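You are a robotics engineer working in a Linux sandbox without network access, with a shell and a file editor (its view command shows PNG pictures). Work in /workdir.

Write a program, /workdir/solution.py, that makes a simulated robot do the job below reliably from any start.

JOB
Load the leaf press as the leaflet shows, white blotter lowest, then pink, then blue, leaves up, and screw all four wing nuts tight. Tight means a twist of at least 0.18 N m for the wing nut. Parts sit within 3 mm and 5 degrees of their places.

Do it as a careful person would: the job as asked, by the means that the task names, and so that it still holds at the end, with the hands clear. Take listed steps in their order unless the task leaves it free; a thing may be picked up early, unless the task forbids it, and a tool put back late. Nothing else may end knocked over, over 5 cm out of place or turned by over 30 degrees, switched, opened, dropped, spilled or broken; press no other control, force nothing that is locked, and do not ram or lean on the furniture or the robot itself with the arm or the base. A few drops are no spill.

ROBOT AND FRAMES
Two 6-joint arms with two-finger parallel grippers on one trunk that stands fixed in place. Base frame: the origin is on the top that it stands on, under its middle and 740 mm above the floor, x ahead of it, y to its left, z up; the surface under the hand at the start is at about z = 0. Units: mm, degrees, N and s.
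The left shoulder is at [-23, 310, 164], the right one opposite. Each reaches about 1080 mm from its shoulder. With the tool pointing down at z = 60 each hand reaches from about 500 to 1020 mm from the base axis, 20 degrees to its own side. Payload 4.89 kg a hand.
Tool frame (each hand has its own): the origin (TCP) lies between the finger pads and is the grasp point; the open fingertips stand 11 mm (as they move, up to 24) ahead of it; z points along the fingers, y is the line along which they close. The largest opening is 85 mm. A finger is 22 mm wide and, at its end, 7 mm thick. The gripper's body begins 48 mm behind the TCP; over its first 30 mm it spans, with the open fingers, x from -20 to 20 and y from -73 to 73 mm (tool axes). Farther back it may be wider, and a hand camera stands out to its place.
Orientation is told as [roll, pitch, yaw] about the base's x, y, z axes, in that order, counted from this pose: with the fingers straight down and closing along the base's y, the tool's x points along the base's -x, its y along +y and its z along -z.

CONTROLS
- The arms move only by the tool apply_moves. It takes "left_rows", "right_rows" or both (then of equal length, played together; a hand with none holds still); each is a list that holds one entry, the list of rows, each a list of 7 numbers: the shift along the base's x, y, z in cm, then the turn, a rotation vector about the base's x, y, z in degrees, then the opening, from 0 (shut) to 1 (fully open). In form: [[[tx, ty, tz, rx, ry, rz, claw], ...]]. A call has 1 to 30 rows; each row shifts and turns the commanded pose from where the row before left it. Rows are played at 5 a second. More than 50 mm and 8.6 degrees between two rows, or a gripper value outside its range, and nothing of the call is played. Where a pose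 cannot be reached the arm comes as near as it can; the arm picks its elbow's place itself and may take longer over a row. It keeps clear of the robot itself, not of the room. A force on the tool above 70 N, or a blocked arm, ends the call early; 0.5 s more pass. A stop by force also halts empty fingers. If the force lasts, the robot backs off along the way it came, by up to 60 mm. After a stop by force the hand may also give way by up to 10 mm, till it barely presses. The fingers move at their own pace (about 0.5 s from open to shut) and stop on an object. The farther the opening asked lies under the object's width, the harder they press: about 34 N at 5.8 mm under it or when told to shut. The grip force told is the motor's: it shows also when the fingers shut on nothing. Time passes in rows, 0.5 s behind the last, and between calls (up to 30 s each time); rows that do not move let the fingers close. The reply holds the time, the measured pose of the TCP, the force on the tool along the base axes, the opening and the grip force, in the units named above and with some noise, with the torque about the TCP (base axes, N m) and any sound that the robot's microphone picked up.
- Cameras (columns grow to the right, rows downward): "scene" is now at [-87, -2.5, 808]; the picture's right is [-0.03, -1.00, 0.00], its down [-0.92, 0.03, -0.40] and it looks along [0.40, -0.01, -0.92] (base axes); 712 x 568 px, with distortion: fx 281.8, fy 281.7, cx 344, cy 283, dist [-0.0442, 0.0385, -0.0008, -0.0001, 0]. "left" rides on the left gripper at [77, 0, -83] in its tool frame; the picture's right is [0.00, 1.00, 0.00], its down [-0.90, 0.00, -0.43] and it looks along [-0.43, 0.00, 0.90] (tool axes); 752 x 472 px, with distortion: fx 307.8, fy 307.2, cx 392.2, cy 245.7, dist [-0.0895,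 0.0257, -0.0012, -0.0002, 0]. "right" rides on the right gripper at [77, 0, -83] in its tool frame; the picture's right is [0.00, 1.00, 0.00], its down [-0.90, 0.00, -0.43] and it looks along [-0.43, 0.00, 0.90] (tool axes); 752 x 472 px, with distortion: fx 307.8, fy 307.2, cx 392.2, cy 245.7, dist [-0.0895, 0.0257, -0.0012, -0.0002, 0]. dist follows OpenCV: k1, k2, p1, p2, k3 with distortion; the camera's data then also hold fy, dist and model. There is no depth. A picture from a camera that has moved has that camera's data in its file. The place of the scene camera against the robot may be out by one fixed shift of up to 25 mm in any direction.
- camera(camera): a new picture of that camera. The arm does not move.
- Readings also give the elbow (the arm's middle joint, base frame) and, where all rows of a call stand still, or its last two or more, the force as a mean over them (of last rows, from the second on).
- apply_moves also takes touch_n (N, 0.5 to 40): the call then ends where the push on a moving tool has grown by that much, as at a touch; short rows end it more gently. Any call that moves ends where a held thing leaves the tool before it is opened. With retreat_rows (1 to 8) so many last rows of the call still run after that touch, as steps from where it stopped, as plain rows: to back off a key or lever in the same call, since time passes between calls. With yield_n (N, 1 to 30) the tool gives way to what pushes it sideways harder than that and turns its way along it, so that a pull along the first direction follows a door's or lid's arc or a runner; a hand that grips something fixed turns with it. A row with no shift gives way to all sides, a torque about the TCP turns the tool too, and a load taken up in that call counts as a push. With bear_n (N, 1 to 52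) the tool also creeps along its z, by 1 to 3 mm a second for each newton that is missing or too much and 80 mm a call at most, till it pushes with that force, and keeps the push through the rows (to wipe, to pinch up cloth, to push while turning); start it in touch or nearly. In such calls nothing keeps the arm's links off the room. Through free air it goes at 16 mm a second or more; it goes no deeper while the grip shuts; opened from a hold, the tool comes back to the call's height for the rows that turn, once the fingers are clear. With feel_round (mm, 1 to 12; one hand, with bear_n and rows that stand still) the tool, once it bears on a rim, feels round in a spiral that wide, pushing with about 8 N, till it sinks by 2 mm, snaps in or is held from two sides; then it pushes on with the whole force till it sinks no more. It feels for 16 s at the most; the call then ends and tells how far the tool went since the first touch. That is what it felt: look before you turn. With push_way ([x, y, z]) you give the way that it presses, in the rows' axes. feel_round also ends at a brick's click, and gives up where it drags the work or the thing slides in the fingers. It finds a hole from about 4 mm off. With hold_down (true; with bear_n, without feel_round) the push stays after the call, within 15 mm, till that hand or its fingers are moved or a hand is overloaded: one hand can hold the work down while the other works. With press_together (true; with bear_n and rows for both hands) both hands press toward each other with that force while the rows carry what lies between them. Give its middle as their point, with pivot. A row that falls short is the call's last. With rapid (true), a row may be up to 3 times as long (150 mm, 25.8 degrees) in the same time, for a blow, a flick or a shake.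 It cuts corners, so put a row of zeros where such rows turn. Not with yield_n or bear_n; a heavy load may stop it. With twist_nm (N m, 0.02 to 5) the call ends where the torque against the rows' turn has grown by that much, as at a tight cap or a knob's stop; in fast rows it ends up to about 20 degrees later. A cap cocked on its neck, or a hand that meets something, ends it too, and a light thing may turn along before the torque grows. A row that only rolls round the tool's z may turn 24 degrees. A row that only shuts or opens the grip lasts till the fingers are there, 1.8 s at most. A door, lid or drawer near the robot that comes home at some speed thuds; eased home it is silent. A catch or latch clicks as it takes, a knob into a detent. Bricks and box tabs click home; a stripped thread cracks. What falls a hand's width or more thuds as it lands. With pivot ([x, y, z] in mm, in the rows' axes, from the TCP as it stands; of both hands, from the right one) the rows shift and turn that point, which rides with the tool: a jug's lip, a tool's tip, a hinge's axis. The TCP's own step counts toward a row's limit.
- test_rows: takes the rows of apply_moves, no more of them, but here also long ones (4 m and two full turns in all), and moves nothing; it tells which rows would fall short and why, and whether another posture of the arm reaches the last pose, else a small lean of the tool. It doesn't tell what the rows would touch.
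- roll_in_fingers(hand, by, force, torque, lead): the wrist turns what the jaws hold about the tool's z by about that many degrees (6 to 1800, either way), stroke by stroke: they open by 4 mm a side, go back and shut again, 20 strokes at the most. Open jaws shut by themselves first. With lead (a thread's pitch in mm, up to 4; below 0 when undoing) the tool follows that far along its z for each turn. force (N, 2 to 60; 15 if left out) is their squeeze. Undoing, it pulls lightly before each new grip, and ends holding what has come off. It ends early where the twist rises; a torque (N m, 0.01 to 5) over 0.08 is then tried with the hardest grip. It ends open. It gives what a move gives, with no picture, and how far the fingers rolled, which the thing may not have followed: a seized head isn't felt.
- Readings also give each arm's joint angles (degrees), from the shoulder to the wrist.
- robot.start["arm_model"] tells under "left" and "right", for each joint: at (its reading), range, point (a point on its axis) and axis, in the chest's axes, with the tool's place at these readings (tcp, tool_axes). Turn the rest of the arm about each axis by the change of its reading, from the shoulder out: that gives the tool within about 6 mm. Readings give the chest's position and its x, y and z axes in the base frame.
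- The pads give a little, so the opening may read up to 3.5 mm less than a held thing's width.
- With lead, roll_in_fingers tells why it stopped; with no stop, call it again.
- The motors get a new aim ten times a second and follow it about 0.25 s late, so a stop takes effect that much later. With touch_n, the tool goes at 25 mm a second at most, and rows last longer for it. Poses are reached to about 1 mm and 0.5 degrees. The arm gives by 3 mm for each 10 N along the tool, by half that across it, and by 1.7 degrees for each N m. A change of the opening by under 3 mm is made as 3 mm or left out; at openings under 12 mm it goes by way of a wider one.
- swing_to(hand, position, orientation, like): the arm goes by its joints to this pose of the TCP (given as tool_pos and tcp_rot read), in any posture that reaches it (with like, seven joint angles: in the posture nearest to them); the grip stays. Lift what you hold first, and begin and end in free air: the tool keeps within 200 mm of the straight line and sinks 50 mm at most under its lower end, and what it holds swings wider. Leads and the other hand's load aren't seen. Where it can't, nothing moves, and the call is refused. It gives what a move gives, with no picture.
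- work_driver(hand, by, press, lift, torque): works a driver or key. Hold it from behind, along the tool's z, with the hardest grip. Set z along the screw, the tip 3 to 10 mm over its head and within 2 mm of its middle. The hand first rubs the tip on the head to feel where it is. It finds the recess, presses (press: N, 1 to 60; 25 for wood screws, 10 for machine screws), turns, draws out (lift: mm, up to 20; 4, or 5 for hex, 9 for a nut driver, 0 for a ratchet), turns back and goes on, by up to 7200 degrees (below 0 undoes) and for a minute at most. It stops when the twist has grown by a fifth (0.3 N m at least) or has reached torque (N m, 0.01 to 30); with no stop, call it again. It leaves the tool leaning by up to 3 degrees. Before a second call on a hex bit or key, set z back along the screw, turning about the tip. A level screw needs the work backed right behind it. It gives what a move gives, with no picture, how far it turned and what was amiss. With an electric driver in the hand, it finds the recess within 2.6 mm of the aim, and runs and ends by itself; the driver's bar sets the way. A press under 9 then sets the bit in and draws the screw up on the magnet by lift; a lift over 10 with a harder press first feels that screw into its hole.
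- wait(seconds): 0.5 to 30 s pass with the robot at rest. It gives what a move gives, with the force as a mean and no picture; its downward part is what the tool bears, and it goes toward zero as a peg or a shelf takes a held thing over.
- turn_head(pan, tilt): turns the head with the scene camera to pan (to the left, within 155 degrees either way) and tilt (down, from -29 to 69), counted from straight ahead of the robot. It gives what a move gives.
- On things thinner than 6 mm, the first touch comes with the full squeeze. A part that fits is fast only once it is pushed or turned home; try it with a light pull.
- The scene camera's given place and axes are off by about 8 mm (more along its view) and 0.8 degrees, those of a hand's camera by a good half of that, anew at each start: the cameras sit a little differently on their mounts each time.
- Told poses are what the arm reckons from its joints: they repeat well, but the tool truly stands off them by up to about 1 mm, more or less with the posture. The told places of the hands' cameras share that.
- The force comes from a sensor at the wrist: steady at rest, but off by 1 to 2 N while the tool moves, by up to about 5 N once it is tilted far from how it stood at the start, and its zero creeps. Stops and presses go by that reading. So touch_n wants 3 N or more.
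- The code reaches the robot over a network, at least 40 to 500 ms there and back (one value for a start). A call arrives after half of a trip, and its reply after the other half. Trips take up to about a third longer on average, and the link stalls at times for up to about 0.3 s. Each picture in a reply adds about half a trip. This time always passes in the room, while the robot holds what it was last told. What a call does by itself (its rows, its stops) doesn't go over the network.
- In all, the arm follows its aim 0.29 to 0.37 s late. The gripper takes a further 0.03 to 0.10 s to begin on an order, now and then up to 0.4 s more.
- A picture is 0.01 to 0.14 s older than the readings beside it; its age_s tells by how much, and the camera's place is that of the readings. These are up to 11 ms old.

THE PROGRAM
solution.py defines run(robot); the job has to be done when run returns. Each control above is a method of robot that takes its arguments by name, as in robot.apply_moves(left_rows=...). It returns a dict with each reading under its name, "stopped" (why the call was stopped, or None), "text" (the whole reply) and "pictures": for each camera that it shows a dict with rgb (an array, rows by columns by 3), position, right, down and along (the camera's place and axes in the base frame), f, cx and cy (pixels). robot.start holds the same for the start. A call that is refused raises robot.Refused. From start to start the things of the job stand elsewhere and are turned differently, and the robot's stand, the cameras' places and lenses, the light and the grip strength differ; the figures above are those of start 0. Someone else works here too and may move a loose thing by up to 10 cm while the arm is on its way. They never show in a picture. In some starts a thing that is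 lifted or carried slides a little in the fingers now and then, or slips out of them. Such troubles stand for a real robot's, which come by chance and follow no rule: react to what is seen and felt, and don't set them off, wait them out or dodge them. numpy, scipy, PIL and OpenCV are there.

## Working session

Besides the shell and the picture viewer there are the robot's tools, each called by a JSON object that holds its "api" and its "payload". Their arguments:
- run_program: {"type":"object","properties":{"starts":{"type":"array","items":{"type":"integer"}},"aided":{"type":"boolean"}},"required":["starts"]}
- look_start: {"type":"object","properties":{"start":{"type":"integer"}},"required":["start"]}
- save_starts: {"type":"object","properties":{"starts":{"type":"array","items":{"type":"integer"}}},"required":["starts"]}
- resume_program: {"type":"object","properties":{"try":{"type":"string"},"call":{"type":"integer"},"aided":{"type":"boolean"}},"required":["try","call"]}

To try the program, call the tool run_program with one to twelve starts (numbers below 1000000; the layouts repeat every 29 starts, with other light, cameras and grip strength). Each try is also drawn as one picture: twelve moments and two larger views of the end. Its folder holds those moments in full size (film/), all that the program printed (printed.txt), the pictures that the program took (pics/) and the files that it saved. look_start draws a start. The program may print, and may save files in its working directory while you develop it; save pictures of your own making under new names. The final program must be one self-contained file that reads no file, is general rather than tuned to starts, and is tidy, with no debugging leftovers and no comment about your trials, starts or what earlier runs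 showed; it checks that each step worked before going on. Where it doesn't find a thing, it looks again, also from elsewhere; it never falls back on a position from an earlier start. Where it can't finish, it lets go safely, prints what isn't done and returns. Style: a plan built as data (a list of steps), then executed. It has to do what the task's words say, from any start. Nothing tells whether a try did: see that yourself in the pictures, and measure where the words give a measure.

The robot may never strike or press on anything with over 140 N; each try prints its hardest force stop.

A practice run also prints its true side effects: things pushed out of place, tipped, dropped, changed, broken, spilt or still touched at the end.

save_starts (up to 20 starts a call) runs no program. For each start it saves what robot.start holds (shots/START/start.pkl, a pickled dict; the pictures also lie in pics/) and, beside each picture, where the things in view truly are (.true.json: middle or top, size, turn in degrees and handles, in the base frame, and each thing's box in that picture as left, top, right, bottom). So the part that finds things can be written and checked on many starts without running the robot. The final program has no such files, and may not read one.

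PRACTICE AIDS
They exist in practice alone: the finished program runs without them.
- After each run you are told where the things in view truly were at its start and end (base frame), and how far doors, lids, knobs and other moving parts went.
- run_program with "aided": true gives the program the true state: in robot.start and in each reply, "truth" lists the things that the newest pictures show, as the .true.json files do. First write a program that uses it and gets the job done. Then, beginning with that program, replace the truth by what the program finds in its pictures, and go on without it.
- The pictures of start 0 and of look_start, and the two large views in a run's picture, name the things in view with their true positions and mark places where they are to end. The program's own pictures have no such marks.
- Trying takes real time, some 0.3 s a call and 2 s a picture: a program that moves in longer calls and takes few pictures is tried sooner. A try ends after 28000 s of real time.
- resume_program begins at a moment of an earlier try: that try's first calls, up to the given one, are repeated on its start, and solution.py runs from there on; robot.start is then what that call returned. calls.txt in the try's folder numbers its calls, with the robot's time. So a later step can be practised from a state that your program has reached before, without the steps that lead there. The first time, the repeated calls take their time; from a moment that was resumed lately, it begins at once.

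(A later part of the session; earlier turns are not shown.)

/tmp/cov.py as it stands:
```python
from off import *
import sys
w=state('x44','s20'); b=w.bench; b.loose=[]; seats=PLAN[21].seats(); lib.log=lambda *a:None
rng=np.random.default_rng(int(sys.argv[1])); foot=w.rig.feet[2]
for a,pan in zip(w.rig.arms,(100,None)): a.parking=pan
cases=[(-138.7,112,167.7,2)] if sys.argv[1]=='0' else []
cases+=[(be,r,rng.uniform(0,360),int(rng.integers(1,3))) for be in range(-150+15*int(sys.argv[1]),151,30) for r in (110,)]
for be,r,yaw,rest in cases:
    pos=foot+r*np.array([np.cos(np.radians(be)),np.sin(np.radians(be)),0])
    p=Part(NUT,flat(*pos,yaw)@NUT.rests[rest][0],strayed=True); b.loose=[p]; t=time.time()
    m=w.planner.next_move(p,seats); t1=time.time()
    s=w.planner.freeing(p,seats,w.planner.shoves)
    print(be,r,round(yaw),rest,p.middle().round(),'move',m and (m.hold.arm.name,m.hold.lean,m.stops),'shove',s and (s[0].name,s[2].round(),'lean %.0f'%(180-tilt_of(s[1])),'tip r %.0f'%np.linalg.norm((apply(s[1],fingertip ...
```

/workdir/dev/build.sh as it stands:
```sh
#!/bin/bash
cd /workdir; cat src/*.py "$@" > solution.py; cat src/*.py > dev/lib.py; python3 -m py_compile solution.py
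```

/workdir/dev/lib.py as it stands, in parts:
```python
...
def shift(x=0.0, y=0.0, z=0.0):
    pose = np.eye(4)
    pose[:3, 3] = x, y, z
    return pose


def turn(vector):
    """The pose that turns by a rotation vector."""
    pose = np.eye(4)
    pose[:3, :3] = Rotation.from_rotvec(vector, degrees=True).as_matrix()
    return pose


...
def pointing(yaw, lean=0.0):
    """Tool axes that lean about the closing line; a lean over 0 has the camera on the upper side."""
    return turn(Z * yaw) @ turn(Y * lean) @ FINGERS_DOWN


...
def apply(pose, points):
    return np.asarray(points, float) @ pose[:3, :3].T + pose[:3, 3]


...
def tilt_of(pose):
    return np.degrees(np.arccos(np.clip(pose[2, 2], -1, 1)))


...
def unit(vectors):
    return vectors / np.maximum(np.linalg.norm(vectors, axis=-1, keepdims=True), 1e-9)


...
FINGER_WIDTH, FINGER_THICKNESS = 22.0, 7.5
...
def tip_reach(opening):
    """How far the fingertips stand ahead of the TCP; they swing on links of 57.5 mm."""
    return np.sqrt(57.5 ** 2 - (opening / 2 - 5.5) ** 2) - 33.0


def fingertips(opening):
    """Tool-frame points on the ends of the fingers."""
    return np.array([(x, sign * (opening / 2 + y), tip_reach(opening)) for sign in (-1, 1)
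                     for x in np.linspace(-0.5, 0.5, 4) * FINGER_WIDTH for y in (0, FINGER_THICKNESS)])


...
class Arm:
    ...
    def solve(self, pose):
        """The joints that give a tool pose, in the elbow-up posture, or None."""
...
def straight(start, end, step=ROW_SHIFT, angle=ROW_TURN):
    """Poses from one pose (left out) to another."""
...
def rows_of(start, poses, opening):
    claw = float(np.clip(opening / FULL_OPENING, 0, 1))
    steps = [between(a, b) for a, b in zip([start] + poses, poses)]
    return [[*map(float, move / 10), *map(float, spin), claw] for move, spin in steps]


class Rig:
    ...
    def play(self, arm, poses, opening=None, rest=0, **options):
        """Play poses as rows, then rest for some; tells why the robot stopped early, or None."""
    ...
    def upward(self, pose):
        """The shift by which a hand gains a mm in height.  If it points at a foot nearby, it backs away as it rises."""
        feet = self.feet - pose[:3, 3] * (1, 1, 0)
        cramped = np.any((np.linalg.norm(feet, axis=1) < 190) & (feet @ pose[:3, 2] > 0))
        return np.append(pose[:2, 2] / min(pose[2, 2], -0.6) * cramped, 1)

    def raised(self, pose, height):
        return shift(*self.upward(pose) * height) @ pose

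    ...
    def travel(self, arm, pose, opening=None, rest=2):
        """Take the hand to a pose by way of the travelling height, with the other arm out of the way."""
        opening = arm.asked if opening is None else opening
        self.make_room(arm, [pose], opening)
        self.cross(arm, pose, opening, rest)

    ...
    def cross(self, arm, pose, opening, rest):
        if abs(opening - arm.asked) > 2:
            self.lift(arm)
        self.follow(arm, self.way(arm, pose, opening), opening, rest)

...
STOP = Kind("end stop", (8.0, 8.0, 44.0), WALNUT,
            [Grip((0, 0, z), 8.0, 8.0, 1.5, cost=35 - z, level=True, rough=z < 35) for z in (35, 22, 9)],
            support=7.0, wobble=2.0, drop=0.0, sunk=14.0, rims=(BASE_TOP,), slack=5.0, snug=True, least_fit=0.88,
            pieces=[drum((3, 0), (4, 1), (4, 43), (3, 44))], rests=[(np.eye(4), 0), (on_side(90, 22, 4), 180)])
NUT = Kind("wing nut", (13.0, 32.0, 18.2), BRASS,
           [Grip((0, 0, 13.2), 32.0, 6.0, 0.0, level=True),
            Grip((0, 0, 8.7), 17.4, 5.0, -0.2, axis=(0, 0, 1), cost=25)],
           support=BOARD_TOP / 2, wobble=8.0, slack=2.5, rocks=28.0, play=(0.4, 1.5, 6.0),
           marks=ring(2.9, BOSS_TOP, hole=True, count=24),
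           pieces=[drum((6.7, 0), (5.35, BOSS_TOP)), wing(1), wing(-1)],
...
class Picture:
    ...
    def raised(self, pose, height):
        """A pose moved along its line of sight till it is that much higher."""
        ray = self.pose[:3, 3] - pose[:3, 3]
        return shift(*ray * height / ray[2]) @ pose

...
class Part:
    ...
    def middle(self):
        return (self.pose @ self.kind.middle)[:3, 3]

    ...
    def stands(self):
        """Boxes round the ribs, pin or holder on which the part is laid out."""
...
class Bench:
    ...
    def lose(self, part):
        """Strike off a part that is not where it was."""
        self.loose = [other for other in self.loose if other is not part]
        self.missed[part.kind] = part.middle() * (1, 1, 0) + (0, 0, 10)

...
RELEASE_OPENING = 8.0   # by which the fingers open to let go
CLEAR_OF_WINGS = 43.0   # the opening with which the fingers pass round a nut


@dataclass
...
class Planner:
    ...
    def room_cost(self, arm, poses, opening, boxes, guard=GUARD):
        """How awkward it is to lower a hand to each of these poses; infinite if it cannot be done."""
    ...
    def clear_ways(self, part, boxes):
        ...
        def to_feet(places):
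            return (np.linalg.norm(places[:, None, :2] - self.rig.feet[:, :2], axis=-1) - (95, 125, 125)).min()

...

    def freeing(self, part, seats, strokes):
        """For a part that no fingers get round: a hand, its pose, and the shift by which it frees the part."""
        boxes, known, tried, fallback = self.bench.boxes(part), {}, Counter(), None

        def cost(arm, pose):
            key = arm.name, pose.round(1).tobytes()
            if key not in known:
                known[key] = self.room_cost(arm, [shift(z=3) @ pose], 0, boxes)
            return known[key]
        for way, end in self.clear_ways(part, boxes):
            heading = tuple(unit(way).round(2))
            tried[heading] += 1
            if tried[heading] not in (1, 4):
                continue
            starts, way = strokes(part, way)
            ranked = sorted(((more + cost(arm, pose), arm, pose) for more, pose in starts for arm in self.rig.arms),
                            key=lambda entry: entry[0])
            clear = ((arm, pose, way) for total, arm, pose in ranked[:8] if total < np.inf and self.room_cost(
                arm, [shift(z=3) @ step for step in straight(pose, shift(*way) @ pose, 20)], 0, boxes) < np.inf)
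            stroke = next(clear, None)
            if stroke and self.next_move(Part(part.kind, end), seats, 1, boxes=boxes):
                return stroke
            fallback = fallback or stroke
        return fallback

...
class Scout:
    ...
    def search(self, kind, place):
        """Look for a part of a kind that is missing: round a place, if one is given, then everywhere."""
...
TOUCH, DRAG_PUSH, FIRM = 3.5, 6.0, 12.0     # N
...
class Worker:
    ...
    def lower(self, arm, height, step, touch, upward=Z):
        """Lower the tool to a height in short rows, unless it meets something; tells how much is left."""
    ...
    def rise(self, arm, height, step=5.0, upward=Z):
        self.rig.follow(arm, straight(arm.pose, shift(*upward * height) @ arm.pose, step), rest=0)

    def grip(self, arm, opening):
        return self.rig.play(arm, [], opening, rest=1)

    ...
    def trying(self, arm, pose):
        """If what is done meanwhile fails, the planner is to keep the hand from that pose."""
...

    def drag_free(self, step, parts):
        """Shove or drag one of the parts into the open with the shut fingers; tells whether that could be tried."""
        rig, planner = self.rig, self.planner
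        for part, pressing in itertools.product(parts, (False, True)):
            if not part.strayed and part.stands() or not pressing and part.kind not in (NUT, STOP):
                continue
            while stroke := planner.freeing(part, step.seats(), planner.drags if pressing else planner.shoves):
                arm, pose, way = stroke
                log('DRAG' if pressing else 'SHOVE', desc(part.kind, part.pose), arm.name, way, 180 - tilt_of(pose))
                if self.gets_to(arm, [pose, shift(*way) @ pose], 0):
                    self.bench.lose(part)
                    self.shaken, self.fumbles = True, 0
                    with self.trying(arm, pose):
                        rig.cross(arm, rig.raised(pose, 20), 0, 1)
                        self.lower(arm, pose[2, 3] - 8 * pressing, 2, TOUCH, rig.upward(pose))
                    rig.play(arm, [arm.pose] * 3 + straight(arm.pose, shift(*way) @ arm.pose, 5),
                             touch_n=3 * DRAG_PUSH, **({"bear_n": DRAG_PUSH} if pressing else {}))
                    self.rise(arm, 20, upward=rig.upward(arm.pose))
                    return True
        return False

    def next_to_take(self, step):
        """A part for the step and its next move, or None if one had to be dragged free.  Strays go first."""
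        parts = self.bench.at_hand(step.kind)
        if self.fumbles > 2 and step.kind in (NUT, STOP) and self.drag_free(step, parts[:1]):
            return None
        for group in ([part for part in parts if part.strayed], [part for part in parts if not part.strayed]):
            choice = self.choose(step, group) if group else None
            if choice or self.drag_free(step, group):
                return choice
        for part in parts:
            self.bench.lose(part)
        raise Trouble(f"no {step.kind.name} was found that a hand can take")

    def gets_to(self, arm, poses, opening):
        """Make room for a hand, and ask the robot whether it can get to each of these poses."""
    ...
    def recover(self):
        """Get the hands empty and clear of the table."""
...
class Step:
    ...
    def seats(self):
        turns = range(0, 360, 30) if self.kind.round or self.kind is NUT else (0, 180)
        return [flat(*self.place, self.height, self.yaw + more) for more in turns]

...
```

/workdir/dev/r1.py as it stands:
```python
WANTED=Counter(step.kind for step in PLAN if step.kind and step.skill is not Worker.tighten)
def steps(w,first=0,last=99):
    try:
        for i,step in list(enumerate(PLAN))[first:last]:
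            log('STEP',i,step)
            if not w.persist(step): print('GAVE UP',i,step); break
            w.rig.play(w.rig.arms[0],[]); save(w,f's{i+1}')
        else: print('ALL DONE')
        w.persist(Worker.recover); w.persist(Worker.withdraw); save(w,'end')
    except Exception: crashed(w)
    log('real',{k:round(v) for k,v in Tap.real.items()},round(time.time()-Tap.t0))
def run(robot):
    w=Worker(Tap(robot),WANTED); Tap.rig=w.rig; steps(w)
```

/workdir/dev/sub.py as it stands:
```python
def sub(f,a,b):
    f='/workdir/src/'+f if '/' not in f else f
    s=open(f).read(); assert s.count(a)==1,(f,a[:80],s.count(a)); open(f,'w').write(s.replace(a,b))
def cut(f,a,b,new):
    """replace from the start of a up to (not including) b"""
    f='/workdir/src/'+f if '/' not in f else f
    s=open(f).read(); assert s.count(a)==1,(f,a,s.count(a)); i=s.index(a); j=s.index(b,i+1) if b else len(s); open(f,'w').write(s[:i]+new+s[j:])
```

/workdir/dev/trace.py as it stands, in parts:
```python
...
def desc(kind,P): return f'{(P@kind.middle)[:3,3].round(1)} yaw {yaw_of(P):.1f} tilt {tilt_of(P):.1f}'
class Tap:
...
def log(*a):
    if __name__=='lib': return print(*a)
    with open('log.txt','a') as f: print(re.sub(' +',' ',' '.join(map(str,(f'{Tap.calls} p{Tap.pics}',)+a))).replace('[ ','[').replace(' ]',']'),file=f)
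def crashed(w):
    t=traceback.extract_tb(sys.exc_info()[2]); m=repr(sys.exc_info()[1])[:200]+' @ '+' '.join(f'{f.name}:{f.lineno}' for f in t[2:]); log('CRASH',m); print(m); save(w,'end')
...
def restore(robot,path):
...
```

```bash
cd /workdir; cut -c1-200 runs/078_start44/log.txt | grep -v "refit\| press " | awk '{k=$3" "$4; if($3=="vetoed"){v++; next} if(v){print "   vetoed x" v; v=0} print}' | head -150
```

```text
1 p0 STEP 20
10 p2 candidate wing nut 0.8 [-24.6 -494. 5.9] yaw 168.9 tilt 118.8
13 p3 SHOVE [-24.6 -494. 5.9] yaw 168.9 tilt 118.8 right [93.8 -93.8 0.] 50.0
30 p5 candidate wing nut 0.7 None
33 p6 candidate wing nut 0.7 None
33 p6 candidate wing nut 0.7 [12.8 -506.4 5.9] yaw 180.0 tilt 120.2
36 p7 SHOVE [12.8 -506.4 5.9] yaw 180.0 tilt 120.2 right [93.9 -93.9 0.] 50.0
41 p7 SHOVE [12.8 -506.4 5.9] yaw 180.0 tilt 120.2 right [122.7 -50.8 0.] 50.0
45 p7 SHOVE [12.8 -506.4 5.9] yaw 180.0 tilt 120.2 right [94.9 -39.3 0.] 32.0
49 p7 SHOVE [197. -569. 6.] yaw 152.0 tilt 119.0 right [-18.1 -43.8 0.] 18.0
63 p9 candidate wing nut 0.75 [182.6 -595.1 4.7] yaw 26.1 tilt 87.5
66 p10 move [182.6 -595.1 4.7] yaw 26.1 tilt 87.5 right 18 False 2 1
71 p11 seen 1 [183.4 -595.6 6.8] yaw 19.1 tilt 89.9 q 0.73 s 1.00 c 1.00
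74 p12 seen 2 [183. -595.4 6.1] yaw 7.0 tilt 93.1 q 0.71 s 1.00 c 1.00
79 p12 SHORT right [187.1 -593.7 28.] [0. 0. -27.8] [0. 0. 0.] q [-69.6 -27.3 158.8 133.6 108.1 -87.9] other [-100.1 -12.3 107.8 95.5 90. 59.9] own [3.6 21.6] right hand would fall short: row 1 (row 1
79 p12 TROUBLE the right hand fell short
83 p13 move [183. -595.4 6.1] yaw 7.0 tilt 93.1 right 40 False 2 1
88 p14 seen 1 [182.8 -595.2 6.7] yaw 12.3 tilt 91.6 q 0.85 s 1.00 c 1.00
91 p15 seen 2 [182.8 -595.3 6.5] yaw 15.3 tilt 90.7 q 0.83 s 1.00 c 1.00
94 p15 weak 12.5 0.4
95 p15 weak 8.8 7.1
96 p15 gripped 8.8 24.5 [-1.1 0.8 7.1] [0.4 0.5 0.6] False
100 p16 held MOVED [2.2 -0.9 -0. 0. 0.4 -0.3] 0.90 [0.1 -0.8 -3.4 -0. 0.3 0.4] 0.88
104 p16 touch [-0.2 -0.1 1.9] [1.5 -0.1 0.3]
106 p16 move [232. -393. 6.5] yaw 30.0 tilt 90.0 right -18 False 1 0
112 p17 seen 1 [233.7 -394. 7.5] yaw 102.5 tilt 84.2 q 0.73 s 1.00 c 0.99
115 p18 seen 2 [232.5 -393.5 6.3] yaw 120.0 tilt 90.1 q 0.75 s 1.00 c 1.00
115 p18 reconsider
115 p18 move [232.5 -393.5 6.3] yaw 120.0 tilt 90.1 left 0 False 2 1
123 p19 seen 1 [232.5 -393.4 6.5] yaw 125.8 tilt 91.6 q 0.90 s 1.00 c 1.00
126 p20 seen 2 [232.4 -394. 5.8] yaw 122.9 tilt 90.7 q 0.94 s 1.00 c 0.99
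131 p20 gripped 17.2 18.4 [0.2 0.2 2.] [1. 0.3 0.2] False
135 p21 held [-0.5 0.4 -0. -0.1 -0.2 0.4] 0.92 [-0.1 0.4 0.6 0. -0.5 -0.3] 0.91
139 p21 move [226. -387. 6.5] yaw -30.0 tilt 90.0 right 32 False 1 0
146 p22 seen 1 [227. -385.3 6.5] yaw -128.5 tilt 91.1 q 0.92 s 1.00 c 1.00
149 p23 seen 2 [226.9 -385.3 6.3] yaw -125.0 tilt 91.3 q 0.80 s 1.00 c 0.98
149 p23 reconsider
149 p23 move [226.9 -385.3 6.3] yaw -125.0 tilt 91.3 left -10 False 2 1
157 p24 seen 1 [229.9 -384.5 10.3] yaw 177.3 tilt 122.2 q 0.74 s 1.00 c 0.97
160 p25 seen 2 [227. -385.6 6.8] yaw -134.3 tilt 93.2 q 0.74 s 1.00 c 0.89
163 p25 gripped 17.2 17.7 [0.7 0.2 0.] [0.5 0.3 0.1] False
167 p26 held [-0.3 -0. 0. 0.1 -2.4 -0.2] 0.86 [0.3 -0. 0.1 -0.1 -2.5 0.1] 0.89
169 p26 touch [0.1 -0.3 2.5] [1.4 -0.5 0.1]
171 p26 move [226. -387. 6.5] yaw 30.0 tilt 90.0 right -18 False 1 0
178 p27 seen 1 [226.1 -385.4 6.5] yaw -63.3 tilt 90.7 q 0.90 s 1.00 c 1.00
181 p28 seen 2 [225.6 -385.2 6.4] yaw -60.2 tilt 89.9 q 0.76 s 1.00 c 1.00
181 p28 reconsider
181 p28 move [225.6 -385.2 6.4] yaw -60.2 tilt 89.9 left -10 False 2 1
189 p29 seen 1 [225.6 -384.8 6.9] yaw -76.8 tilt 95.8 q 0.77 s 1.00 c 0.96
192 p30 seen 2 [225.4 -385.7 6.9] yaw -71.3 tilt 92.6 q 0.69 s 1.00 c 0.91
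195 p30 gripped 16.8 18.0 [0. 0.6 -0.1] [-0.5 0.1 -0.2] False
199 p31 held [-1.2 0.1 0. 0.1 -3. -0.4] 0.87 [0.6 0. 1.2 -0. -3.3 1.7] 0.84
201 p31 touch [-0.2 0.3 2.1] [0.9 -0.3 0.3]
203 p31 move [292. -414. 6.5] yaw -60.0 tilt 90.0 right 50 False 1 0
210 p32 seen 1 [293.5 -413.2 7.9] yaw -107.4 tilt 76.5 q 0.82 s 1.00 c 1.00
213 p33 seen 2 [293.3 -413.2 7.2] yaw -159.4 tilt 92.9 q 0.85 s 1.00 c 0.96
218 p33 gripped 31.2 16.9 [1.3 -0.8 3.3] [-0.3 -1.1 -0.6] True
222 p34 held [-0.2 -0.1 -0. -0.1 1.4 0.2] 0.72 [-0.5 -0.1 1.1 -0. 0.7 -0.5] 0.75
228 p34 TROUBLE the wing nut does not stay in its seat
232 p35 move [232. -390. 9.] yaw -150.0 tilt 0.0 left -10 False 0 0
240 p36 seen 1 [231.5 -391.3 9.2] yaw -148.1 tilt 0.6 q 0.98 s 1.00 c 0.96
243 p37 seen 2 [231.5 -391.6 8.7] yaw -148.6 tilt 0.4 q 0.96 s 1.00 c 0.96
246 p37 gripped 32.1 17.4 [0.9 0. -0.5] [-0.7 -0.3 -0.2] False
250 p38 held [-0.7 0.9 0. -0. -0.2 -0.1] 0.93 [0.8 0.9 -0.2 0. -0.2 0.1] 0.93
253 p39 held [0.2 -0.4 0. 0. -0.5 -0.1] 0.96 [0.3 -0.4 -0.6 -0.1 -0.9 0.1] 0.95
253 p39 lined [-0.1 -0. 0.2] [-0.1 0.2 -0.1]
256 p40 held [0.4 0.2 0. 0. -0.2 0.6] 0.89 [0.3 0.2 -0.9 0. -0.6 -0.4] 0.92
257 p40 touch [-0.1 -0.1 4.] [1.9 0.4 -0.7]
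257 p40 sunk 1.0 drop 0.0
261 p41 placed [50.2 -33. 73.5] yaw 30.1 tilt 0.4 q 0.96 s 1.00 c 0.98
261 p41 STEP 21
261 p41 SHOVE [12.8 -506.4 5.9] yaw 180.0 tilt 120.2 right [93.9 -93.9 0.] 50.0
269 p41 SHOVE [12.8 -506.4 5.9] yaw 180.0 tilt 120.2 right [122.7 -50.8 0.] 50.0
273 p41 SHOVE [12.8 -506.4 5.9] yaw 180.0 tilt 120.2 right [94.9 -39.3 0.] 32.0
277 p41 TROUBLE no wing nut was found that a hand can take
283 p43 candidate wing nut 0.85 [12.9 -506.2 5.9] yaw -180.0 tilt 119.0
286 p44 SHOVE [12.9 -506.2 5.9] yaw -180.0 tilt 119.0 right [93.8 -93.8 0.] 50.0
291 p44 SHOVE [12.9 -506.2 5.9] yaw -180.0 tilt 119.0 right [122.7 -50.8 0.] 50.0
295 p44 SHOVE [12.9 -506.2 5.9] yaw -180.0 tilt 119.0 right [94.9 -39.3 0.] 32.0
299 p44 TROUBLE no wing nut was found that a hand can take
305 p46 candidate wing nut 0.83 [13. -506.5 5.7] yaw 177.1 tilt 120.9
308 p47 SHOVE [13. -506.5 5.7] yaw 177.1 tilt 120.9 right [93.9 -93.9 0.] 50.0
313 p47 SHOVE [13. -506.5 5.7] yaw 177.1 tilt 120.9 right [122.7 -50.8 0.] 50.0
317 p47 SHOVE [13. -506.5 5.7] yaw 177.1 tilt 120.9 right [94.9 -39.3 0.] 32.0
321 p47 TROUBLE no wing nut was found that a hand can take
327 p49 candidate wing nut 0.89 [12.8 -506.4 5.7] yaw 179.3 tilt 120.1
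330 p50 SHOVE [12.8 -506.4 5.7] yaw 179.3 tilt 120.1 right [93.9 -93.9 0.] 50.0
335 p50 SHOVE [12.8 -506.4 5.7] yaw 179.3 tilt 120.1 right [122.7 -50.8 0.] 50.0
339 p50 SHOVE [12.8 -506.4 5.7] yaw 179.3 tilt 120.1 right [94.9 -39.3 0.] 32.0
343 p50 TROUBLE no wing nut was found that a hand can take
349 p52 candidate wing nut 0.85 [12.8 -506.5 5.8] yaw 177.3 tilt 120.6
352 p53 SHOVE [12.8 -506.5 5.8] yaw 177.3 tilt 120.6 right [93.9 -93.9 0.] 50.0
357 p53 SHOVE [12.8 -506.5 5.8] yaw 177.3 tilt 120.6 right [122.7 -50.8 0.] 50.0
364 p53 SHORT right [-12.1 -507.9 25.5] [6. 15.3 -13.4] [0. 0. 0.] q [-144. -1.3 146.9 100. 113.5 -21.3] other [-100.1 -12.4 108. 95.7 89.7 -60.2] own [12.7 28.5] right hand would fall short: row 1 (r
364 p53 TROUBLE the right hand fell short
371 p55 candidate wing nut 0.83 [12.8 -506.4 5.5] yaw 179.7 tilt 119.9
374 p56 SHOVE [12.8 -506.4 5.5] yaw 179.7 tilt 119.9 right [93.9 -93.9 0.] 50.0
379 p56 SHOVE [12.8 -506.4 5.5] yaw 179.7 tilt 119.9 right [122.7 -50.8 0.] 50.0
383 p56 SHOVE [12.8 -506.4 5.5] yaw 179.7 tilt 119.9 right [94.9 -39.3 0.] 32.0
387 p56 TROUBLE no wing nut was found that a hand can take
393 p58 candidate wing nut 0.85 [12.7 -506.2 5.4] yaw 178.6 tilt 120.0
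396 p59 SHOVE [12.7 -506.2 5.4] yaw 178.6 tilt 120.0 right [93.9 -93.9 0.] 50.0
401 p59 SHOVE [12.7 -506.2 5.4] yaw 178.6 tilt 120.0 right [122.7 -50.8 0.] 50.0
405 p59 SHOVE [12.7 -506.2 5.4] yaw 178.6 tilt 120.0 right [94.9 -39.3 0.] 32.0
409 p59 TROUBLE no wing nut was found that a hand can take
415 p61 candidate wing nut 0.83 [12.9 -506.4 5.6] yaw 179.3 tilt 119.6
418 p62 SHOVE [12.9 -506.4 5.6] yaw 179.3 tilt 119.6 right [93.9 -93.9 0.] 50.0
423 p62 SHOVE [12.9 -506.4 5.6] yaw 179.3 tilt 119.6 right [122.7 -50.8 0.] 50.0
427 p62 SHOVE [12.9 -506.4 5.6] yaw 179.3 tilt 119.6 right [94.9 -39.3 0.] 32.0
431 p62 TROUBLE no wing nut was found that a hand can take
437 p64 candidate wing nut 0.78 [12.6 -506.1 5.9] yaw -175.3 tilt 120.2
440 p65 SHOVE [12.6 -506.1 5.9] yaw -175.3 tilt 120.2 right [93.9 -93.9 0.] 50.0
445 p65 SHOVE [12.6 -506.1 5.9] yaw -175.3 tilt 120.2 right [122.7 -50.8 0.] 50.0
449 p65 SHOVE [12.6 -506.1 5.9] yaw -175.3 tilt 120.2 right [94.9 -39.3 0.] 32.0
453 p65 TROUBLE no wing nut was found that a hand can take
459 p67 candidate wing nut 0.85 [12.8 -506.5 5.7] yaw 179.1 tilt 120.0
462 p68 SHOVE [12.8 -506.5 5.7] yaw 179.1 tilt 120.0 right [93.9 -93.9 0.] 50.0
467 p68 SHOVE [12.8 -506.5 5.7] yaw 179.1 tilt 120.0 right [122.7 -50.8 0.] 50.0
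471 p68 SHOVE [12.8 -506.5 5.7] yaw 179.1 tilt 120.0 right [94.9 -39.3 0.] 32.0
475 p68 TROUBLE no wing nut was found that a hand can take
475 p68 2539s saved end
```

```bash
cd /workdir; grep SHORT runs/078_start44/log.txt | cut -c150-700; tail -40 dev/shorts.txt | sed 's/.*would fall short//' | cut -c1-260 | tail -12
```

```text
3.6 21.6] right hand would fall short: row 1 (row 1: the arm would meet the robot's body; short by 28.0 mm and 0.0 degrees; no clear posture reaches the last pose from here; it does with the tool turned by [-14.0, -4.0, 5.0] degrees about the base axes)
n [12.7 28.5] right hand would fall short: row 1 (row 1: the arm would meet the robot's body; short by 16.0 mm and 0.0 degrees; no clear posture reaches the last pose from here; it does with the tool turned by [4.0, 9.0, 11.0] degrees about the base axes)
: row 1 (row 1: the arm would meet the robot's body; short by 31.0 mm and 0.0 degrees; another posture of the arm reaches the last pose)")
: row 1 (row 1: the arm would meet the robot's body; short by 71.0 mm and 0.0 degrees; another posture of the arm reaches the last pose)")
: row 1 (row 1: the arm would meet the robot's body; short by 28.0 mm and 0.0 degrees; another posture of the arm reaches the last pose)")
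: row 1 (row 1: the arm would meet the robot's body; short by 6.0 mm and 0.0 degrees; no clear posture reaches the last pose from here; it does with the tool turned by [-11.0, -7.0, -8.0] degrees about the base axes)")
: row 1 (row 1: the arm would meet the robot's body; short by 65.0 mm and 0.0 degrees; another posture of the arm reaches the last pose)")
: row 1 (row 1: the arm would meet the robot's body; short by 43.0 mm and 0.0 degrees; no clear posture reaches the last pose from here)")
: row 1 (row 1: the arm would meet the robot's body; short by 12.0 mm and 0.0 degrees; no clear posture reaches the last pose from here; it does with the tool turned by [15.0, -19.0, 18.0] degrees about the base axes)")
: row 1 (row 1: the arm would meet the robot's body; short by 26.0 mm and 0.0 degrees; no clear posture reaches the last pose from here)")
: row 1 (row 1: the arm would meet the robot's body; short by 14.0 mm and 0.0 degrees; no clear posture reaches the last pose from here; it does with the tool turned by [14.0, -4.0, 4.0] degrees about the base axes)")
: row 1 (row 1: the arm would meet the robot's body; short by 21.0 mm and 0.0 degrees; no clear posture reaches the last pose from here)")
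: row 1 (row 1: the arm would meet the robot's body; short by 28.0 mm and 0.0 degrees; no clear posture reaches the last pose from here; it does with the tool turned by [-14.0, -4.0, 5.0] degrees about the base axes)")
: row 1 (row 1: the arm would meet the robot's body; short by 16.0 mm and 0.0 degrees; no clear posture reaches the last pose from here; it does with the tool turned by [4.0, 9.0, 11.0] degrees about the base axes)")
```

```bash
cd /workdir; cat > dev/pr.py <<'E'
def run(robot):
    w=restore(Tap(robot),'/workdir/runs/x44/s20.pkl')
    for a in w.rig.arms: a.parking=None; a.asked=a.opening
    rig=w.rig; foot=rig.feet[2]; out=[]
    def pose_at(be,r,az,lean,opening,roll=0):
        u=np.array([np.cos(np.radians(be)),np.sin(np.radians(be)),0])
        for yaw in (be+az,be+az+180):
            P=pointing(yaw,lean)
            if P[:3,2]@u<0: break
        if roll:
            P=P@turn(Z*roll); T=apply(P,fingertips(opening)); c=T[T[:,2]<T[:,2].min()+.1].mean(0)
        else: c=apply(P,[-np.sign(P[2,0])*11,0,tip_reach(opening)])
        return shift(*foot+r*u+1.5*Z-c)@P
    try:
        w.recover()
        for arm,bes in ((rig.arms[1],(-120,-60,0,60)),):
            for be in bes:
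                try: rig.travel(arm,shift(z=70)@pose_at(be,210,0,45,44),44)
                except Trouble as t: log('no travel',be,t); continue
                for opening in (0,44,85):
                    w.grip(arm,opening)
                    for lean,roll in ((32,0),(50,0),(58,0),(66,0),(74,0),(-50,0),(45,90),(45,-90)):
                        row=[]
                        for az in (-60,-30,0,30,60):
                            A,B=pose_at(be,200,az,lean,opening,roll),pose_at(be,60,az,lean,opening,roll)
                            if arm.solve(A) is None or lean<0 and az or roll and az: row.append('  -'); continue
                            t=robot.test_rows(right_rows=[rows_of(arm.pose,[A,B],opening)])['text']; t=' '.join(t.split())
                            m=re.search(r'short by ([\d.]+)',t)
                            row.append(' ok' if not m else ' R1' if 'row 1' in t else '%3.0f'%(60+float(m.group(1))))
                        log('be',be,'op',opening,'lean',lean,'roll',roll,'|',*row)
                w.grip(arm,44)
    except Exception: crashed(w)
E
dev/build.sh dev/trace.py dev/r1.py dev/pr.py
```

```text
(no output)
```

{"api": "resume_program", "payload": {"try": "076_start44", "call": 984}}

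```text
start 44: the program ran to its end; ended at 1857 s after 348 calls; force stops 0; side effects: none; picture: runs/079_start44/film.png
truly, at the start (base frame, mm): leaf press base middle [295.0, -292.0, 34.0], turned -37.0 degrees; end stop middle [308.0, -39.0, 29.0], turned -83.0 degrees; end stop middle [267.0, -68.0, 29.0], turned -83.0 degrees; ivy blotter middle [425.0, -27.0, 16.0], turned 7.0 degrees; drying card middle [430.0, -673.0, 16.0], turned -1.0 degrees; fern blotter middle [405.0, 147.0, 16.0], turned 7.0 degrees; drying card middle [433.0, -497.0, 16.0], turned -1.0 degrees; willow blotter middle [415.0, 60.0, 16.0], turned 7.0 degrees; drying card middle [432.0, -585.0, 16.0], turned -1.0 degrees; pressing plate middle [269.0, 85.0, 19.0], turned -83.0 degrees; clamp batten middle [270.0, -679.0, 12.0], turned -30.0 degrees; clamp batten middle [130.0, -680.0, 6.0], turned 164.0 degrees; wide washer middle [194.0, 140.0, 15.0], turned -83.0 degrees; wide washer middle [200.0, 90.0, 15.0], turned -83.0 degrees; wide washer middle [206.0, 41.0, 15.0], turned -83.0 degrees; wide washer middle [211.0, -9.0, 15.0], turned -83.0 degrees
truly, at the end (base frame, mm): leaf press base middle [295.0, -295.0, 34.0], turned -37.0 degrees; end stop middle [363.0, -347.0, 25.0], turned 62.0 degrees; pressing plate middle [295.0, -294.0, 39.0], turned -38.0 degrees; clamp batten middle [256.0, -264.0, 50.0], turned 52.0 degrees; clamp batten middle [335.0, -324.0, 50.0], turned -127.0 degrees; wide washer middle [315.0, -351.0, 57.0], turned 118.0 degrees; wide washer middle [355.0, -298.0, 56.0], turned 146.0 degrees; wide washer middle [236.0, -291.0, 56.0], turned -91.0 degrees; wing nut middle [355.0, -299.0, 66.0], turned 37.0 degrees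; wing nut middle [236.0, -290.0, 66.0], turned -167.0 degrees; wing nut middle [196.0, -568.0, 6.0], turned -117.0 degrees; parts board middle [345.0, 52.0, 9.0], turned -83.0 degrees; parts board middle [362.0, -584.0, 7.0], turned -91.0 degrees
```

```bash
cd /workdir; cut -d' ' -f3- $(ls -d runs/0*_start44 | tail -1)/log.txt
```

```text
be -120 op 0 lean 32 roll 0 | - 150 115 117 162
be -120 op 0 lean 50 roll 0 | - 105 102 104 107
be -120 op 0 lean 58 roll 0 | - 101 96 98 102
be -120 op 0 lean 66 roll 0 | - 95 91 91 96
be -120 op 0 lean 74 roll 0 | - 85 79 79 89
be -120 op 0 lean -50 roll 0 | - - 102 - -
be -120 op 0 lean 45 roll 90 | - - 102 - -
be -120 op 0 lean 45 roll -90 | - - 102 - -
be -120 op 44 lean 32 roll 0 | - 152 115 120 165
be -120 op 44 lean 50 roll 0 | - 113 99 107 123
be -120 op 44 lean 58 roll 0 | - 108 95 99 117
be -120 op 44 lean 66 roll 0 | - 101 88 92 111
be -120 op 44 lean 74 roll 0 | - 88 77 77 107
be -120 op 44 lean -50 roll 0 | - - 99 - -
be -120 op 44 lean 45 roll 90 | - - 146 - -
be -120 op 44 lean 45 roll -90 | - - 146 - -
be -120 op 85 lean 32 roll 0 | - 156 120 132 178
be -120 op 85 lean 50 roll 0 | - 113 88 105 134
be -120 op 85 lean 58 roll 0 | - 107 82 101 129
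be -120 op 85 lean 66 roll 0 | - 98 75 95 124
be -120 op 85 lean 74 roll 0 | - 80 64 83 120
be -120 op 85 lean -50 roll 0 | - - 88 - -
be -120 op 85 lean 45 roll 90 | - - 175 - -
be -120 op 85 lean 45 roll -90 | - - 175 - -
be -60 op 0 lean 32 roll 0 | 188 150 115 117 162
be -60 op 0 lean 50 roll 0 | 142 104 101 102 107
be -60 op 0 lean 58 roll 0 | 114 99 95 96 102
be -60 op 0 lean 66 roll 0 | 99 92 89 91 96
be -60 op 0 lean 74 roll 0 | 91 82 77 77 91
be -60 op 0 lean -50 roll 0 | - - 101 - -
be -60 op 0 lean 45 roll 90 | - - 101 - -
be -60 op 0 lean 45 roll -90 | - - 101 - -
be -60 op 44 lean 32 roll 0 | 188 152 115 120 165
be -60 op 44 lean 50 roll 0 | 143 111 98 105 121
be -60 op 44 lean 58 roll 0 | 121 105 92 99 117
be -60 op 44 lean 66 roll 0 | 115 97 85 91 111
be -60 op 44 lean 74 roll 0 | 104 85 75 76 107
be -60 op 44 lean -50 roll 0 | - - 98 - -
be -60 op 44 lean 45 roll 90 | - - 145 - -
be -60 op 44 lean 45 roll -90 | - - 145 - -
be -60 op 85 lean 32 roll 0 | 191 156 120 132 178
be -60 op 85 lean 50 roll 0 | 150 110 83 105 134
be -60 op 85 lean 58 roll 0 | 134 104 79 101 130
be -60 op 85 lean 66 roll 0 | 127 94 72 94 124
be -60 op 85 lean 74 roll 0 | 111 75 ok 83 120
be -60 op 85 lean -50 roll 0 | - - 83 - -
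be -60 op 85 lean 45 roll 90 | - - 174 - -
be -60 op 85 lean 45 roll -90 | - - 174 - -
be 0 op 0 lean 32 roll 0 | 188 150 115 118 164
be 0 op 0 lean 50 roll 0 | 142 104 99 101 105
be 0 op 0 lean 58 roll 0 | 114 98 95 95 99
be 0 op 0 lean 66 roll 0 | 99 92 88 88 94
be 0 op 0 lean 74 roll 0 | 92 82 76 75 89
be 0 op 0 lean -50 roll 0 | - - R1 - -
be 0 op 0 lean 45 roll 90 | - - 101 - -
be 0 op 0 lean 45 roll -90 | - - 101 - -
be 0 op 44 lean 32 roll 0 | 188 152 117 121 167
be 0 op 44 lean 50 roll 0 | 143 111 98 102 120
be 0 op 44 lean 58 roll 0 | 123 105 94 95 114
be 0 op 44 lean 66 roll 0 | 117 98 86 86 110
be 0 op 44 lean 74 roll 0 | 104 85 75 72 107
be 0 op 44 lean -50 roll 0 | - - R1 - -
be 0 op 44 lean 45 roll 90 | - - 145 - -
be 0 op 44 lean 45 roll -90 | - - 145 - -
be 0 op 85 lean 32 roll 0 | 193 158 120 133 178
be 0 op 85 lean 50 roll 0 | 150 111 85 104 134
be 0 op 85 lean 58 roll 0 | 136 104 80 99 129
be 0 op 85 lean 66 roll 0 | 127 95 73 92 124
be 0 op 85 lean 74 roll 0 | 113 76 ok 82 120
be 0 op 85 lean -50 roll 0 | - - R1 - -
be 0 op 85 lean 45 roll 90 | - - 174 - -
be 0 op 85 lean 45 roll -90 | - - 174 - -
be 60 op 0 lean 32 roll 0 | 188 150 114 115 161
be 60 op 0 lean 50 roll 0 | 142 105 101 102 107
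be 60 op 0 lean 58 roll 0 | 115 99 96 98 102
be 60 op 0 lean 66 roll 0 | 101 94 91 91 R1
be 60 op 0 lean 74 roll 0 | 92 83 79 79 R1
be 60 op 0 lean -50 roll 0 | - - R1 - -
be 60 op 0 lean 45 roll 90 | - - 101 - -
be 60 op 0 lean 45 roll -90 | - - 101 - -
be 60 op 44 lean 32 roll 0 | 188 152 115 118 164
be 60 op 44 lean 50 roll 0 | 143 113 99 105 121
be 60 op 44 lean 58 roll 0 | 123 107 94 98 117
be 60 op 44 lean 66 roll 0 | 117 99 88 91 R1
be 60 op 44 lean 74 roll 0 | 107 88 77 76 R1
be 60 op 44 lean -50 roll 0 | - - R1 - -
be 60 op 44 lean 45 roll 90 | - - 145 - -
be 60 op 44 lean 45 roll -90 | - - 145 - -
be 60 op 85 lean 32 roll 0 | 193 156 120 130 177
be 60 op 85 lean 50 roll 0 | 150 111 85 105 134
be 60 op 85 lean 58 roll 0 | 136 105 79 101 130
be 60 op 85 lean 66 roll 0 | 129 95 73 95 R1
be 60 op 85 lean 74 roll 0 | 114 76 ok 85 R1
be 60 op 85 lean -50 roll 0 | - - R1 - -
be 60 op 85 lean 45 roll 90 | - - 174 - -
be 60 op 85 lean 45 roll -90 | - - 174 - -
```

```bash
cd /workdir; cat > /tmp/e.py <<'E'
from sub import *
sub('55_planner.py','''    def freeing(self, part, seats, strokes):
        """For a part that no fingers get round: a hand, its pose, and the shift by which it frees the part."""
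''','''    def pulls(self, part, way):
        """Poses (cost, pose) of fingers that reach low round a part near a foot, and the shift along a way."""
        offsets = (part.middle() - self.rig.feet) * (1, 1, 0)
        rooms = np.linalg.norm(offsets, axis=1) - FOOT_ZONES
        outward, starts = unit(offsets[rooms.argmin()]), []
        for swing, lean in itertools.product((0, 15, -15, 30, -30, 45, -45), (61, 52)):
            nearest = 0.6 * (61 - lean) + 0.35 * abs(swing) + self.chance.uniform(-31, -28)
            short = max(nearest - rooms.min(), -4)      # of the part's middle
            pose = pointing(np.degrees(np.arctan2(outward[1], outward[0])) + swing, lean)
            corner = np.array([-np.sign(pose[2, 0]) * FINGER_WIDTH / 2, 0, tip_reach(10)])
            pose = shift(*part.middle()[:2]) @ shift(*short * outward) @ pose @ shift(*-corner)
            floor = self.bench.floor(apply(pose, fingertips(max(part.kind.size) + 10)), []).max()
            if short < 12 and rooms.min() < 15:
                starts.append((10 * short + abs(swing) / 3 + lean / 4 + 8 * floor, shift(z=floor + 1.5) @ pose))
        return starts, way

    def freeing(self, part, seats, strokes, opening):
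        """For a part that no hand can take: a hand, its pose, and the shift by which it frees the part."""
''')
sub('55_planner.py','''self.room_cost(arm, [shift(z=3) @ pose], 0, boxes)
            return known''','''self.room_cost(arm, [shift(z=3) @ pose], opening, boxes)
            return known''')
sub('55_planner.py','''straight(pose, shift(*way) @ pose, 20)], 0, boxes) < np.inf)''','''straight(pose, shift(*way) @ pose, 20)], opening, boxes) < np.inf)''')
sub('55_planner.py','''axis=-1) - (95, 125, 125)).min()''','''axis=-1) - FOOT_ZONES).min()''')
sub('55_planner.py','''CLEAR_OF_WINGS = 43.0   # the opening with which the fingers pass round a nut
''','''CLEAR_OF_WINGS = 43.0   # the opening with which the fingers pass round a nut
FOOT_ZONES = (95, 125, 125)     # so far round the mast's foot and the arms', a hand has little room
''')
cut('70_skills.py','''    def drag_free(self''','''    def next_to_take''','''    def drag_free(self, step, parts):
        """Pull, shove or drag one of the parts into the open; tells whether that could be tried."""
        rig, planner = self.rig, self.planner
        for part, strokes in itertools.product(parts, (planner.pulls, planner.shoves, planner.drags)):
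            pressing = strokes == planner.drags
            opening = max(part.kind.size) + 12 if strokes == planner.pulls else 0
            if not part.strayed and part.stands() or not pressing and part.kind not in (NUT, STOP):
                continue
            while stroke := planner.freeing(part, step.seats(), strokes, opening):
                arm, pose, way = stroke
                log(strokes.__name__.upper(), desc(part.kind, part.pose), arm.name, way, 180 - tilt_of(pose), pose[:3, 3])
                if self.gets_to(arm, [pose, shift(*way) @ pose], opening):
                    self.bench.lose(part)
                    self.shaken, self.fumbles = True, 0
                    with self.trying(arm, pose):
                        rig.cross(arm, rig.raised(pose, 20), opening, 1)
                        self.lower(arm, pose[2, 3] - 8 * pressing, 2, TOUCH, rig.upward(pose))
                    self.grip(arm, 0)
                    log('closed', arm.opening, arm.squeeze, arm.force, arm.pose[:3, 3] - pose[:3, 3])
                    rig.play(arm, [arm.pose] * 3 + straight(arm.pose, shift(*way) @ arm.pose, 5),
                             touch_n=3 * DRAG_PUSH, **({"bear_n": DRAG_PUSH} if pressing else {}))
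                    self.grip(arm, opening)
                    self.rise(arm, 20, upward=rig.upward(arm.pose))
                    return True
        return False

''')
E
dev/py /tmp/e.py; cat src/*.py > dev/lib.py
sed -i 's/w.planner.freeing(p,seats,w.planner.shoves)/w.planner.freeing(p,seats,w.planner.pulls,44)/; s/for r in (110,)/for r in (86,100)/; s/m=w.planner.next_move(p,seats)/m=None/' /tmp/cov.py
(timeout 400 dev/py /tmp/cov.py 0 > /tmp/c0.txt & timeout 400 dev/py /tmp/cov.py 1 > /tmp/c1.txt; wait); cat /tmp/c0.txt /tmp/c1.txt
```

```text
-138.7 112 168 2 [ -24. -494.    6.] move None shove ('right', array([  -0., -110.,    0.]), 'lean 61', 'tip r 98') 0 6 s
-150 86 229 2 [ -14. -463.    6.] move None shove None 0 0 s
-150 100 15 1 [ -27. -470.    6.] move None shove ('right', array([  -0., -120.,    0.]), 'lean 61', 'tip r 88') 0 4 s
-120 86 6 1 [  17. -494.    6.] move None shove ('right', array([  46., -111.,    0.]), 'lean 61', 'tip r 86') 0 2 s
-120 100 329 2 [  10. -507.    6.] move None shove ('right', array([  -0., -110.,    0.]), 'lean 61', 'tip r 86') 0 1 s
-90 86 218 2 [  60. -506.    6.] move None shove ('right', array([  46., -111.,    0.]), 'lean 61', 'tip r 84') 0 1 s
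-90 100 196 2 [  60. -520.    6.] move None shove ('right', array([  42., -102.,    0.]), 'lean 61', 'tip r 86') 0 1 s
-60 86 337 1 [ 103. -494.    7.] move None shove ('right', array([  -0., -120.,    0.]), 'lean 61', 'tip r 84') 0 1 s
-60 100 1 2 [ 110. -507.    6.] move None shove ('right', array([ 71., -71.,   0.]), 'lean 61', 'tip r 86') 0 1 s
-30 86 309 2 [ 134. -463.    6.] move None shove ('right', array([  46., -111.,    0.]), 'lean 61', 'tip r 85') 0 1 s
-30 100 263 1 [ 147. -470.    6.] move None shove ('right', array([  42., -102.,    0.]), 'lean 61', 'tip r 86') 0 1 s
0 86 63 1 [ 146. -420.    6.] move None shove ('right', array([  42., -102.,    0.]), 'lean 61', 'tip r 86') 0 2 s
0 100 195 2 [ 160. -420.    6.] move None shove ('right', array([100.,   0.,   0.]), 'lean 52', 'tip r 92') 0 10 s
30 86 108 1 [ 134. -377.    6.] move None shove None 0 0 s
30 100 10 1 [ 147. -370.    6.] move None shove ('right', array([ 64., -64.,   0.]), 'lean 61', 'tip r 97') 0 2 s
60 86 45 1 [ 103. -346.    6.] move None shove ('right', array([  0., 120.,   0.]), 'lean 61', 'tip r 84') 0 2 s
60 100 233 2 [ 110. -333.    6.] move None shove ('right', array([  0., 110.,   0.]), 'lean 61', 'tip r 86') 0 10 s
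90 86 222 2 [  60. -334.    6.] move None shove ('right', array([78., 78.,  0.]), 'lean 61', 'tip r 84') 0 4 s
90 100 359 1 [  60. -320.    6.] move None shove ('right', array([ 42., 102.,   0.]), 'lean 52', 'tip r 87') 0 1 s
120 86 353 1 [  17. -346.    6.] move None shove None 0 0 s
120 100 234 2 [  10. -333.    6.] move None shove ('right', array([  0., 110.,   0.]), 'lean 61', 'tip r 92') 0 1 s
150 86 248 2 [ -14. -377.    6.] move None shove ('right', array([  0., 120.,   0.]), 'lean 61', 'tip r 84') 0 4 s
150 100 49 1 [ -27. -370.    6.] move None shove ('right', array([  0., 120.,   0.]), 'lean 61', 'tip r 86') 0 1 s
-135 86 184 2 [  -1. -481.    6.] move None shove ('right', array([  -0., -120.,    0.]), 'lean 61', 'tip r 86') 0 1 s
-135 100 52 2 [ -11. -491.    6.] move None shove ('right', array([  -0., -120.,    0.]), 'lean 61', 'tip r 86') 0 6 s
-105 86 342 1 [  38. -503.    6.] move None shove ('right', array([  -0., -120.,    0.]), 'lean 61', 'tip r 84') 0 1 s
-105 100 152 1 [  34. -517.    6.] move None shove ('right', array([  -0., -110.,    0.]), 'lean 61', 'tip r 86') 0 8 s
-75 86 298 1 [  82. -503.    6.] move None shove ('right', array([  -0., -120.,    0.]), 'lean 61', 'tip r 85') 0 1 s
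-75 100 198 1 [  86. -517.    6.] move None shove ('right', array([  42., -102.,    0.]), 'lean 61', 'tip r 86') 0 1 s
-45 86 10 2 [ 121. -481.    6.] move None shove ('right', array([  46., -111.,    0.]), 'lean 61', 'tip r 84') 0 1 s
-45 100 194 2 [ 131. -491.    6.] move None shove ('right', array([ -46., -111.,    0.]), 'lean 61', 'tip r 86') 0 6 s
-15 86 119 1 [ 143. -442.    6.] move None shove ('right', array([  46., -111.,    0.]), 'lean 61', 'tip r 85') 0 13 s
-15 100 109 2 [ 157. -446.    6.] move None shove ('right', array([74., 31.,  0.]), 'lean 61', 'tip r 88') 0 6 s
15 86 163 2 [ 143. -398.    6.] move None shove None 0 0 s
15 100 145 1 [ 157. -394.    6.] move None shove ('right', array([102., -42.,   0.]), 'lean 52', 'tip r 96') 0 2 s
45 86 73 2 [ 121. -359.    6.] move None shove None 0 0 s
45 100 270 1 [ 131. -349.    6.] move None shove ('right', array([-49.,  49.,   0.]), 'lean 61', 'tip r 99') 0 4 s
75 86 101 1 [  82. -337.    6.] move None shove ('right', array([  0., 120.,   0.]), 'lean 61', 'tip r 84') 0 2 s
75 100 353 1 [  86. -323.    6.] move None shove ('right', array([38., 92.,  0.]), 'lean 61', 'tip r 86') 0 2 s
105 86 346 1 [  38. -337.    6.] move None shove None 0 0 s
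105 100 195 2 [  34. -323.    6.] move None shove ('right', array([  0., 110.,   0.]), 'lean 52', 'tip r 95') 0 1 s
135 86 100 2 [  -1. -359.    6.] move None shove None 0 0 s
135 100 349 1 [ -11. -349.    6.] move None shove ('right', array([  0., 120.,   0.]), 'lean 61', 'tip r 90') 0 2 s
```

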